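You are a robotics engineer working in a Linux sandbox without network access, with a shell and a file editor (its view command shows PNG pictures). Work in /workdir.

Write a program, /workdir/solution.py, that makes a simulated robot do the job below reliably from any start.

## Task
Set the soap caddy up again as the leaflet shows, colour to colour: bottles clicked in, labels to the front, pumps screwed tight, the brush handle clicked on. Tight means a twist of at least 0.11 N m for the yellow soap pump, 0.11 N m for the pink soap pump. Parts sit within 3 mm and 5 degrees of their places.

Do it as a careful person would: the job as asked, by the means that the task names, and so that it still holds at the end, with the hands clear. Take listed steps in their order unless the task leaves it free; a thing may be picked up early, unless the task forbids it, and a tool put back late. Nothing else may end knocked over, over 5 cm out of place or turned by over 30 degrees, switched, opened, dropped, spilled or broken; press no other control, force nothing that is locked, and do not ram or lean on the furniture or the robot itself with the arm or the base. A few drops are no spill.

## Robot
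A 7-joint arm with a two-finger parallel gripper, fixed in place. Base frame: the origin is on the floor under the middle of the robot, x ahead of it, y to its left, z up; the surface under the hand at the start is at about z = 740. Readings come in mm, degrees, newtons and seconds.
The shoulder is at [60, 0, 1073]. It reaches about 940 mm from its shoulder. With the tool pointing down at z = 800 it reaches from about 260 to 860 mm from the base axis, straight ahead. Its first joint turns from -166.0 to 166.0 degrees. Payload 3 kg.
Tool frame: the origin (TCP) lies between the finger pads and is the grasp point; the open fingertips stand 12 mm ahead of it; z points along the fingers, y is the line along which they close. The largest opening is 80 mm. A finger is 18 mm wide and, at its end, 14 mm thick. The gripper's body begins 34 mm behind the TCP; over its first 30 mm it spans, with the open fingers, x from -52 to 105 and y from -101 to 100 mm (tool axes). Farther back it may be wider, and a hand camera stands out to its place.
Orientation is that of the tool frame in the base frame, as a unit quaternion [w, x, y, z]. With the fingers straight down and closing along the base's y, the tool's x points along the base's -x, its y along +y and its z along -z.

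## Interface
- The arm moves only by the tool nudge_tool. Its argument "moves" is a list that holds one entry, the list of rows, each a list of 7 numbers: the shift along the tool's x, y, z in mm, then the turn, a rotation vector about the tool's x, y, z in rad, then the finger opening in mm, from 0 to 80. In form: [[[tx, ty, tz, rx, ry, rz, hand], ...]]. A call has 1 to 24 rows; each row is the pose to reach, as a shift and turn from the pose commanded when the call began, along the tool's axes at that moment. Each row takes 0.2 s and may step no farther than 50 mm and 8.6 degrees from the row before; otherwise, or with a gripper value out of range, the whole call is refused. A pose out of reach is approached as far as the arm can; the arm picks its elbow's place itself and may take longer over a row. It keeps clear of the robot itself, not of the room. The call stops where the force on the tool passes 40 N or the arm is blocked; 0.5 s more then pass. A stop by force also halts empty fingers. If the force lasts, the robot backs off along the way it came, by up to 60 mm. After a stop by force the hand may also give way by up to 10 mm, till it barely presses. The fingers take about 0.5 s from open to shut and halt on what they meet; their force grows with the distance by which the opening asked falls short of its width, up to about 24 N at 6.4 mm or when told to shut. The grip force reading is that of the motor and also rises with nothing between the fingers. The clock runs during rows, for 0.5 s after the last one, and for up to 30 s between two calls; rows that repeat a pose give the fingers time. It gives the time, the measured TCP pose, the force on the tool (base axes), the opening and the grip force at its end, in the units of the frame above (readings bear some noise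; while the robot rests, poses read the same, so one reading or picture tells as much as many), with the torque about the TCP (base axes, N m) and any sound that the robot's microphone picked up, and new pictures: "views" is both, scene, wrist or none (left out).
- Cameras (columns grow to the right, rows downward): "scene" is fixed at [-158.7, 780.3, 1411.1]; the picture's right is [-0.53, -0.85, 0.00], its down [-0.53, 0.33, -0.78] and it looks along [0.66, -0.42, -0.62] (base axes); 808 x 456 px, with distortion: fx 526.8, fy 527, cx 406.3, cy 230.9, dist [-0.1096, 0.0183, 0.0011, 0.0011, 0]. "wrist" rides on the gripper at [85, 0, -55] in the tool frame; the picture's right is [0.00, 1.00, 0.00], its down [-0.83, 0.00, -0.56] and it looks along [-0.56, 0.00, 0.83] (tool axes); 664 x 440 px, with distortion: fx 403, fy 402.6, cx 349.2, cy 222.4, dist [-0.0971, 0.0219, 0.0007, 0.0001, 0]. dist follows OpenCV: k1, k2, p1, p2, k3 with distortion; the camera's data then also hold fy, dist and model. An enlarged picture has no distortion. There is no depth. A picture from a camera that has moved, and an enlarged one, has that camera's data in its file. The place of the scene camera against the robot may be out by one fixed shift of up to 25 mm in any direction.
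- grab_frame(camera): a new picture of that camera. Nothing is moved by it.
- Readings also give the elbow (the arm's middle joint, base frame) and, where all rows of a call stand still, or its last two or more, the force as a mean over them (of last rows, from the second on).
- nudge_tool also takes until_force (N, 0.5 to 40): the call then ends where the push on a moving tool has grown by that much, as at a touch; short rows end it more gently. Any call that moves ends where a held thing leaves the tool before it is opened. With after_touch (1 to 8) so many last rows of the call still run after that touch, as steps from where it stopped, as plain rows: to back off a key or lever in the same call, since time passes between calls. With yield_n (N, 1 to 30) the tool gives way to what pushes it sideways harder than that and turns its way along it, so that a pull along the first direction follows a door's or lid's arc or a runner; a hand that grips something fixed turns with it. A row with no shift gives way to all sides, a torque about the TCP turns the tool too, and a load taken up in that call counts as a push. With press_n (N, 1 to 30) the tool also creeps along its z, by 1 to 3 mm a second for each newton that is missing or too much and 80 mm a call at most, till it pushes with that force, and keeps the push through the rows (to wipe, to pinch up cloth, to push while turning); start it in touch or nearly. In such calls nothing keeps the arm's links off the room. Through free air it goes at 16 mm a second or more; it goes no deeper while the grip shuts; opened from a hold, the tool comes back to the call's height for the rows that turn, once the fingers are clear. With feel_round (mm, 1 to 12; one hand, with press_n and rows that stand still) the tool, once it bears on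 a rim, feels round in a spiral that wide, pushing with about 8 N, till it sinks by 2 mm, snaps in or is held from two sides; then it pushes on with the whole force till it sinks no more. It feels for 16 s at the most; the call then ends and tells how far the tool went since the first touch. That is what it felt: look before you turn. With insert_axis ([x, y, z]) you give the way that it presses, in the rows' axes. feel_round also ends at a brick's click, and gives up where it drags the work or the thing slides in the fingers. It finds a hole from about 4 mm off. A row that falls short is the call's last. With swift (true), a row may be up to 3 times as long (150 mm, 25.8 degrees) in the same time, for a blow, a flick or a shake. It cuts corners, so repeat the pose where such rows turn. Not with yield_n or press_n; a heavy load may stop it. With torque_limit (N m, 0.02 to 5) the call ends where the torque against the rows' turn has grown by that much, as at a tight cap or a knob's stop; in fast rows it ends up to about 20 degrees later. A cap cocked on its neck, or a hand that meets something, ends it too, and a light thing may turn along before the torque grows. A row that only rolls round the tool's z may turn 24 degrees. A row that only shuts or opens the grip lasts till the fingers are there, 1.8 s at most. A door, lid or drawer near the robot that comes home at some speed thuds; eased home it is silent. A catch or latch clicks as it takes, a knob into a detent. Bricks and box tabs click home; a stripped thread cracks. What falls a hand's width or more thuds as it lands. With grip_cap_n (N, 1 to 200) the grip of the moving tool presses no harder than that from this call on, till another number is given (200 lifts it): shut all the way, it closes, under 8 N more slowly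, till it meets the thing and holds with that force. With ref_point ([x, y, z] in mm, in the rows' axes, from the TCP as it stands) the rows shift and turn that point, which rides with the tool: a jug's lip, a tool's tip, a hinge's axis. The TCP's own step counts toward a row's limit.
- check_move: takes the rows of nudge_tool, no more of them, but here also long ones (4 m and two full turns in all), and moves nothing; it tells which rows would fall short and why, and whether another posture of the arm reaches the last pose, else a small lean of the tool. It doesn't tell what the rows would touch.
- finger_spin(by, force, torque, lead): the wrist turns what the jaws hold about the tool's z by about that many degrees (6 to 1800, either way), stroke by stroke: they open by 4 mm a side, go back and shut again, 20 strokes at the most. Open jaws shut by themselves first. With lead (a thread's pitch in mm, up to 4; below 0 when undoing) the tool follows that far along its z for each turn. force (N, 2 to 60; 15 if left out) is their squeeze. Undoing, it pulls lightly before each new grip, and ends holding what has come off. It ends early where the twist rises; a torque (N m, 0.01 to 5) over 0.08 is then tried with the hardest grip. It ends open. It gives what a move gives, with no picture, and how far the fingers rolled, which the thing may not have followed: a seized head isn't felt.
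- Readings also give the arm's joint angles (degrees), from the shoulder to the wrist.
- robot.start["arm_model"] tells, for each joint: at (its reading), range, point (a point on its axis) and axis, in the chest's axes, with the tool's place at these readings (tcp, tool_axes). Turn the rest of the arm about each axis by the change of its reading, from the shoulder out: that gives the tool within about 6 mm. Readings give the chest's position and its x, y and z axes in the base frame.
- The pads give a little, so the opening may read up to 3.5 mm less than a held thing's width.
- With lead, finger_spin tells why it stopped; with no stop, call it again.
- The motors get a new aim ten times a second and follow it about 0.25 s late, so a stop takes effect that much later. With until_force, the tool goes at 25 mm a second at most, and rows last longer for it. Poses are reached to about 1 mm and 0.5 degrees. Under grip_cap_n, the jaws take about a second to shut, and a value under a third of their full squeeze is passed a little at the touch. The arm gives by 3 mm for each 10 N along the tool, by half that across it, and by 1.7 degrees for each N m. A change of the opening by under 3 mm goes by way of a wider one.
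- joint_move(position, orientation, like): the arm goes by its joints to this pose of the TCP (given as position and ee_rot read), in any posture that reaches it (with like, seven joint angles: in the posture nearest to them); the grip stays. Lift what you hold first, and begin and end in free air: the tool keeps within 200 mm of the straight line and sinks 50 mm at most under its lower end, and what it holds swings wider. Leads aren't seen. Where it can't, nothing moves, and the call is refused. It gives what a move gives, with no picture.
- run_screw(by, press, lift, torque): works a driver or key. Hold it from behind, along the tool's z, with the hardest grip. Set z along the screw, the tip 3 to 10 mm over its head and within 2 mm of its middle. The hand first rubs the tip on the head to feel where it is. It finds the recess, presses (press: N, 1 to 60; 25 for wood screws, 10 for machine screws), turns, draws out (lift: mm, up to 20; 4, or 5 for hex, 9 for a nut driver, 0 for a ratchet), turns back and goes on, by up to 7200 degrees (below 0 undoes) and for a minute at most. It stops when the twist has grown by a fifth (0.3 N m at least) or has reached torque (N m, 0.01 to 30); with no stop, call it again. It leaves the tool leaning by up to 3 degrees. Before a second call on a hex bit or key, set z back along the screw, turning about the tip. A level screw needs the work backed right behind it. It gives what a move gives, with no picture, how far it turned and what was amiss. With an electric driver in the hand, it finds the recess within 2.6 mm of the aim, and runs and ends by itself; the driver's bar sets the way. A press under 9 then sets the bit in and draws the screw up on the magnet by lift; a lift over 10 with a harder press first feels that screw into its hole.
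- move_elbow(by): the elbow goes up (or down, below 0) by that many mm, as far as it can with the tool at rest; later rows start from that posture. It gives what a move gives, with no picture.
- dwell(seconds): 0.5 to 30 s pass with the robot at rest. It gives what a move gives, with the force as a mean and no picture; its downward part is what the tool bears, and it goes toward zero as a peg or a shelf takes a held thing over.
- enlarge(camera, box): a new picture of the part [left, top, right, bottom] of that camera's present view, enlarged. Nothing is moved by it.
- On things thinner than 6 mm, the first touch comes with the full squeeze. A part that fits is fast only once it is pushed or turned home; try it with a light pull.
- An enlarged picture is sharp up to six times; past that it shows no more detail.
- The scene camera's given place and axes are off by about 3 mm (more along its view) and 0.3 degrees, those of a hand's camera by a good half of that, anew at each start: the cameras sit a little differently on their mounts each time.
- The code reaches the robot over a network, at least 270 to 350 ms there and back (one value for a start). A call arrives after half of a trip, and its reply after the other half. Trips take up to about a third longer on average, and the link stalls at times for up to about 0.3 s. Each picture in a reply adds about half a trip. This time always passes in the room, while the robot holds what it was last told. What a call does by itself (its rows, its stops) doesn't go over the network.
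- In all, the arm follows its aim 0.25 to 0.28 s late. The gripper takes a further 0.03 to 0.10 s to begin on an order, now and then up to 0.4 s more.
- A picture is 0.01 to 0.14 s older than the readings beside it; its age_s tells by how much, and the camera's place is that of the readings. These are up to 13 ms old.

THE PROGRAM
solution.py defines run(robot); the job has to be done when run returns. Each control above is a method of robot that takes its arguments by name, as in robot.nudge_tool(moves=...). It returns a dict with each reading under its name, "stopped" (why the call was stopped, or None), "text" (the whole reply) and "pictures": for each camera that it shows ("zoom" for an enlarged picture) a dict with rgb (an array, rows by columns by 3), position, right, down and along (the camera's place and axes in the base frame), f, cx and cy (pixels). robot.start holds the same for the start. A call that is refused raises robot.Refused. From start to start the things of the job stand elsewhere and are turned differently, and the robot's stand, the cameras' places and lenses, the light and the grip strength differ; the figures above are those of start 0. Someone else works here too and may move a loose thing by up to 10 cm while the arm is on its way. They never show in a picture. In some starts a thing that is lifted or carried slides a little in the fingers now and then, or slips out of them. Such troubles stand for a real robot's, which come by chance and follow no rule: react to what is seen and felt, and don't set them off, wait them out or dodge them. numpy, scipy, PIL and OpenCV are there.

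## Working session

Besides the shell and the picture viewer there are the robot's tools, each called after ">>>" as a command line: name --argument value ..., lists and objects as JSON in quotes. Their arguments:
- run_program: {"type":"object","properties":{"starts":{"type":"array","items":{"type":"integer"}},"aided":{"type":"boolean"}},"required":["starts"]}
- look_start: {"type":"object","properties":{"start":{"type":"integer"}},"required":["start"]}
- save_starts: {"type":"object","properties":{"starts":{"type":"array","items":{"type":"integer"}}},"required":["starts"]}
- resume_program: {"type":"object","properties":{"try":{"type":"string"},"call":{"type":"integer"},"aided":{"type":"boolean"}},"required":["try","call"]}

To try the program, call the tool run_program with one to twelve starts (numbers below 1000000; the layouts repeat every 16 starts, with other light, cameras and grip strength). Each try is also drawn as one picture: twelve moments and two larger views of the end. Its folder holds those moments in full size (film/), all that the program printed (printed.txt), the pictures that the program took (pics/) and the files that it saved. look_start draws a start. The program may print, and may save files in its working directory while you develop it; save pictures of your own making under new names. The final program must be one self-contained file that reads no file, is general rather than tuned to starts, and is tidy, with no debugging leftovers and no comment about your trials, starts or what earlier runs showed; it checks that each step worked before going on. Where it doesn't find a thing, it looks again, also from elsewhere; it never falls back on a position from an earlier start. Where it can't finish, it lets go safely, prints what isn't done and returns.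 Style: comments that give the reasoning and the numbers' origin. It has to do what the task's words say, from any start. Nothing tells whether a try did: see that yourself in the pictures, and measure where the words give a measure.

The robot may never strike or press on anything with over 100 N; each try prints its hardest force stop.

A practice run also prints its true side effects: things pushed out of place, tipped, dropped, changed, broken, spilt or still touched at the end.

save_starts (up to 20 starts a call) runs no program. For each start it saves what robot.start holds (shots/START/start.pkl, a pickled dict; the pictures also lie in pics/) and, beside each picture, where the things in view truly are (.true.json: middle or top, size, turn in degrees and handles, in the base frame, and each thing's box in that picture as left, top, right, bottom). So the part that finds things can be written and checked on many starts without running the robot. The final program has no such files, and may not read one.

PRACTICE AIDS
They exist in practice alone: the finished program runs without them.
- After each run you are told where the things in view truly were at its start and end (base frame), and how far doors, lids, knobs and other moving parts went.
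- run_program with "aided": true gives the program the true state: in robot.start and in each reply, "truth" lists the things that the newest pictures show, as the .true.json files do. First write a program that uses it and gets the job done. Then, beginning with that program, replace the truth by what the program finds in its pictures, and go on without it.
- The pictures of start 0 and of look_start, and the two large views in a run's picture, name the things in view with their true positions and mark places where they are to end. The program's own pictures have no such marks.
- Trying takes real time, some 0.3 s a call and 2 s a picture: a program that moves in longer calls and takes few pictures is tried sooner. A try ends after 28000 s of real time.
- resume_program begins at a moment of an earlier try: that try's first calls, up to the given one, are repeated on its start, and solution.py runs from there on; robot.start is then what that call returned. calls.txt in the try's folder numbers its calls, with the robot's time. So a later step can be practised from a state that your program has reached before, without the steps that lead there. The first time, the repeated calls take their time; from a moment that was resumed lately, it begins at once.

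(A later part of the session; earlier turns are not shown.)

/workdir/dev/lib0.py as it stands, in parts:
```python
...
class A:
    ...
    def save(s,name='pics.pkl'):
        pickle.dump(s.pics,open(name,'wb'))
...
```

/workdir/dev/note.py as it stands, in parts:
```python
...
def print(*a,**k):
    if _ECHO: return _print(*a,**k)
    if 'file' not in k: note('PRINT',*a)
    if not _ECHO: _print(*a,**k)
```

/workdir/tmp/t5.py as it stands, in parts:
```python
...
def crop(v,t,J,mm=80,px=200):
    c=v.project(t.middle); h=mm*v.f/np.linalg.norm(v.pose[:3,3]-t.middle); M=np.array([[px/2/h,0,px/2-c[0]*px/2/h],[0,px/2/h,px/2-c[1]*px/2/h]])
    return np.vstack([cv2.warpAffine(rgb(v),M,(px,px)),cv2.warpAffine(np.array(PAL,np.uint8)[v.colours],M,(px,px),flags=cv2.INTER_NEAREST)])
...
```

```bash
cd /workdir && for d in runs/062_*; do cmp -s $d/solution.py solution.py && echo -n "same "; echo "$d: $(tail -1 $d/printed.txt)"; done; ls runs/062_start2069/film; python - <<'E'
from PIL import Image
print(Image.open('runs/062_start2069/film.png').size)
E
```

```text
same runs/062_start2069: The caddy is set up.
same runs/062_start2070: The caddy is set up.
same runs/062_start2072: The caddy is set up.
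same runs/062_start2073: The caddy is set up.
same runs/062_start2074: The caddy is set up.
same runs/062_start2075: The caddy is set up.
same runs/062_start2076: The caddy is set up.
same runs/062_start2077: The caddy is set up.
same runs/062_start2078: The caddy is set up.
same runs/062_start2080: The caddy is set up.
same runs/062_start2083: The caddy is set up.
same runs/062_start2085: The caddy is set up.
00_0s.png
01_45s.png
02_98s.png
03_135s.png
04_183s.png
05_273s.png
06_370s.png
07_547s.png
08_639s.png
09_751s.png
10_892s.png
11_982s.png
(1280, 1000)
```

View /workdir/runs/062_start2069/film.png

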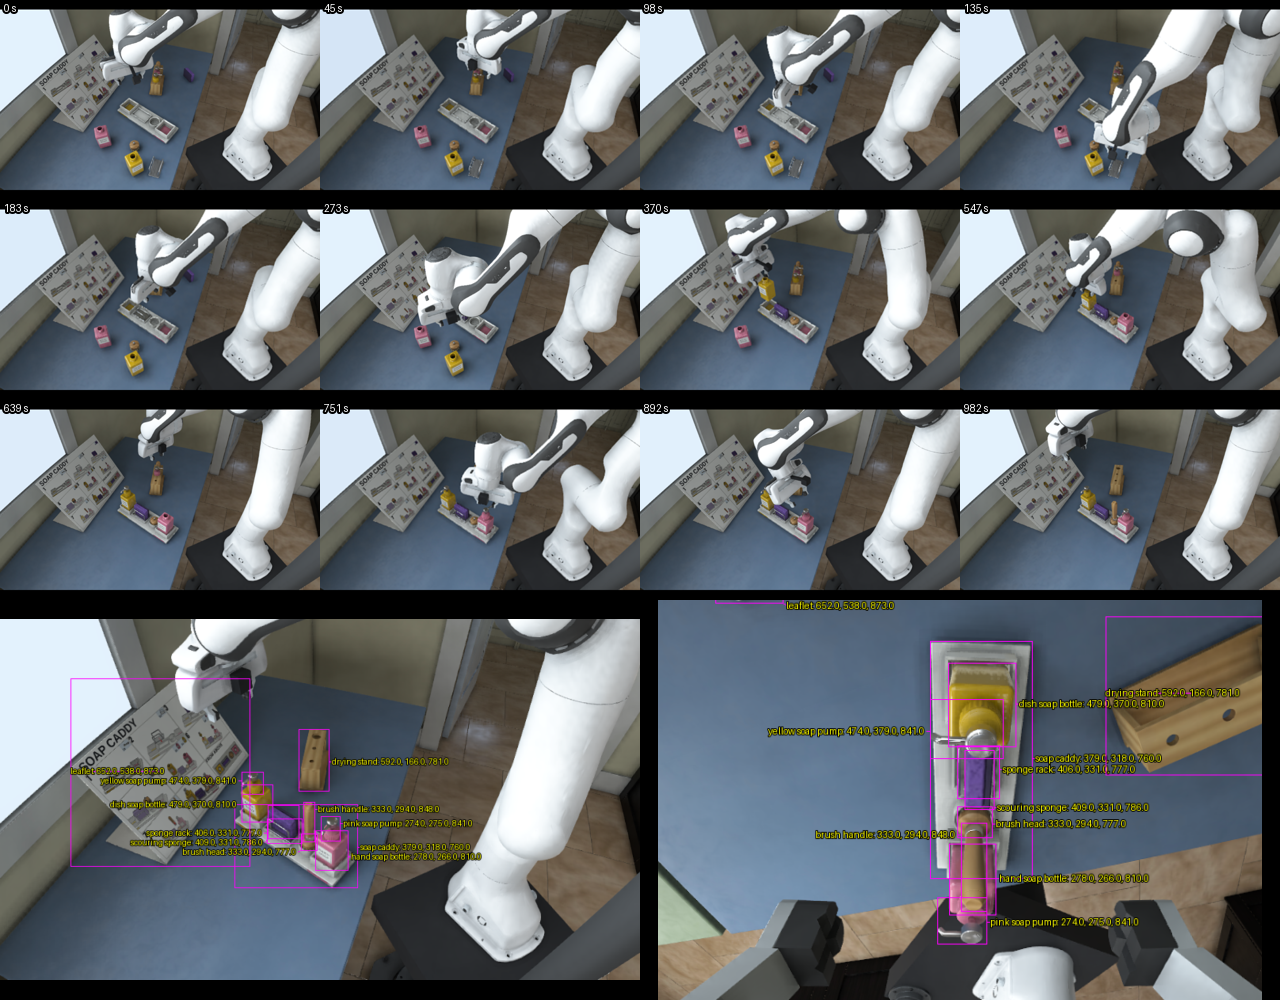

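```bash
cd /workdir && python - <<'E'
from PIL import Image, ImageDraw
S=[2072,2073,2074,2075,2076,2077,2078,2080,2083,2085]
W,H=500,330
M=Image.new('RGB',(W*4,H*3))
for i,s in enumerate(S):
    im=Image.open(f'runs/062_start{s}/film.png').crop((658,600,1262,1000)).resize((W,H))
    ImageDraw.Draw(im).text((4,H-14),str(s),fill=(255,0,0))
    M.paste(im,((i%4)*W,(i//4)*H))
M.save('tmp/ends062.png')
E
```

```text
(no output)
```

View /workdir/tmp/ends062.png

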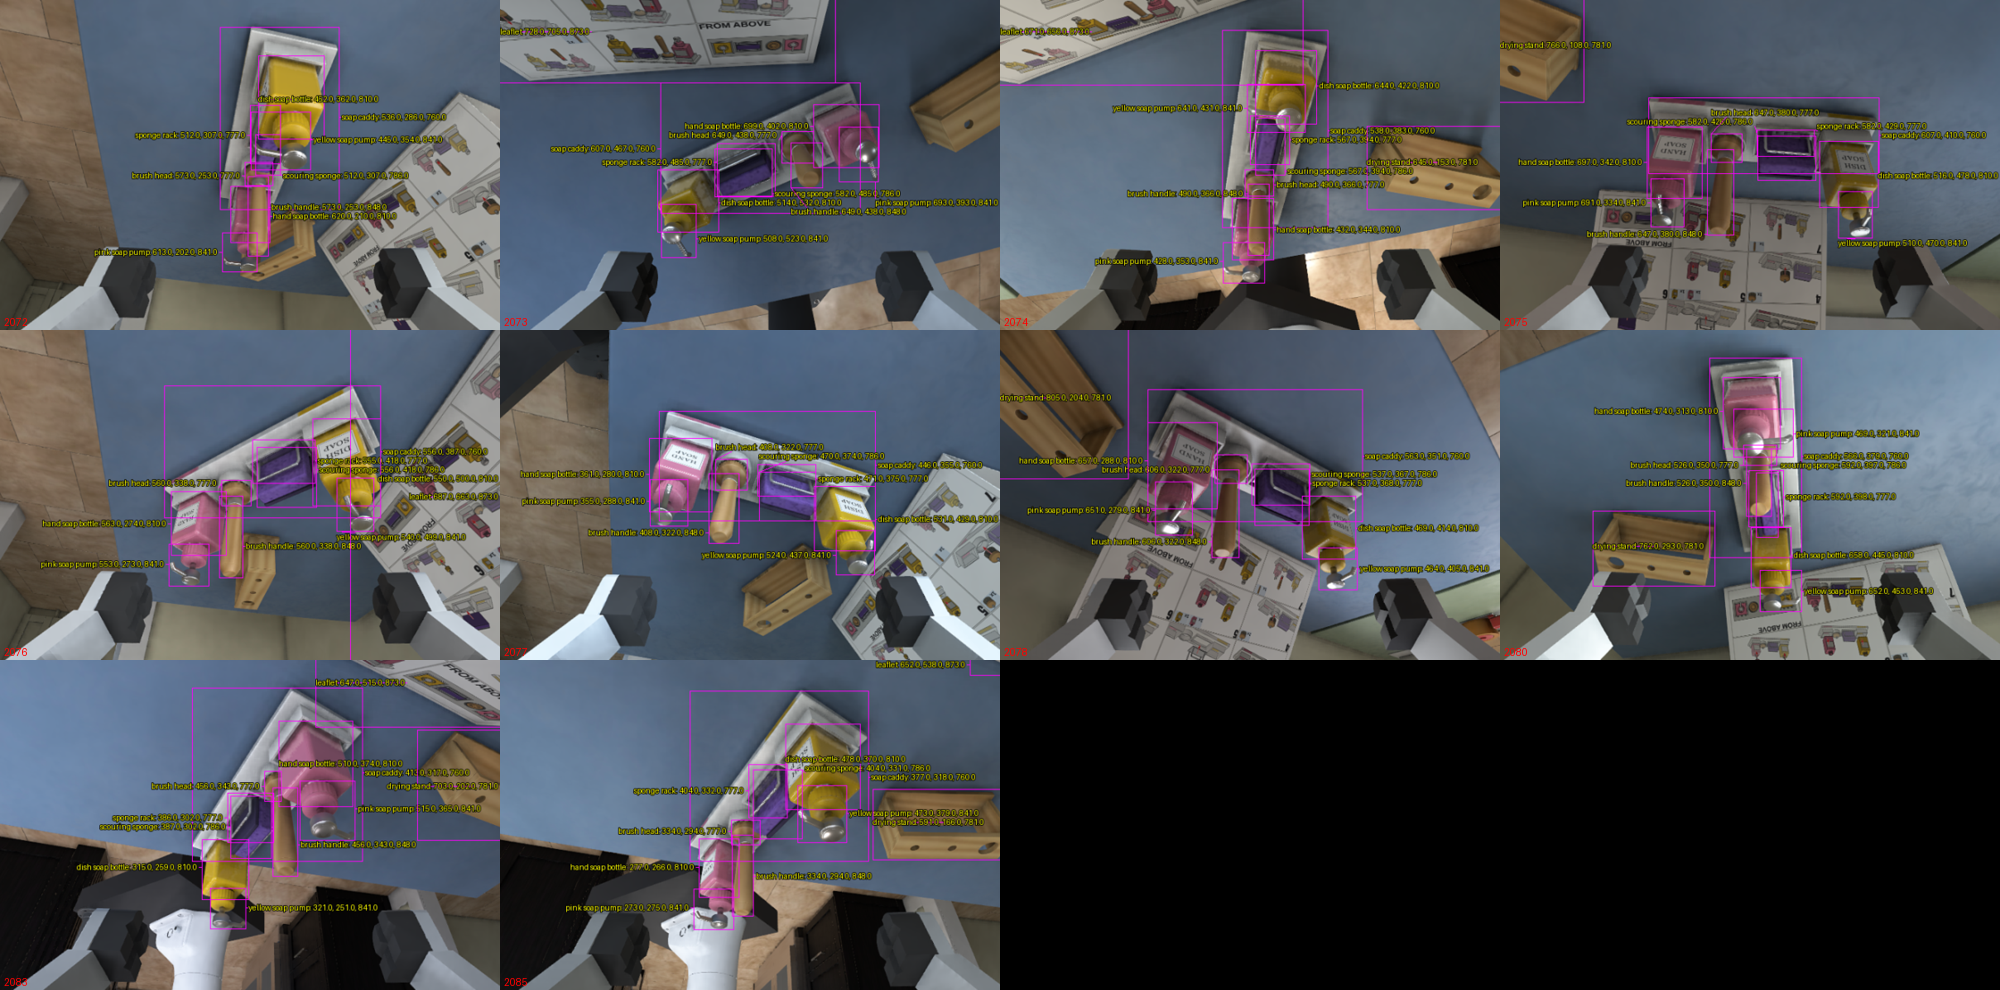

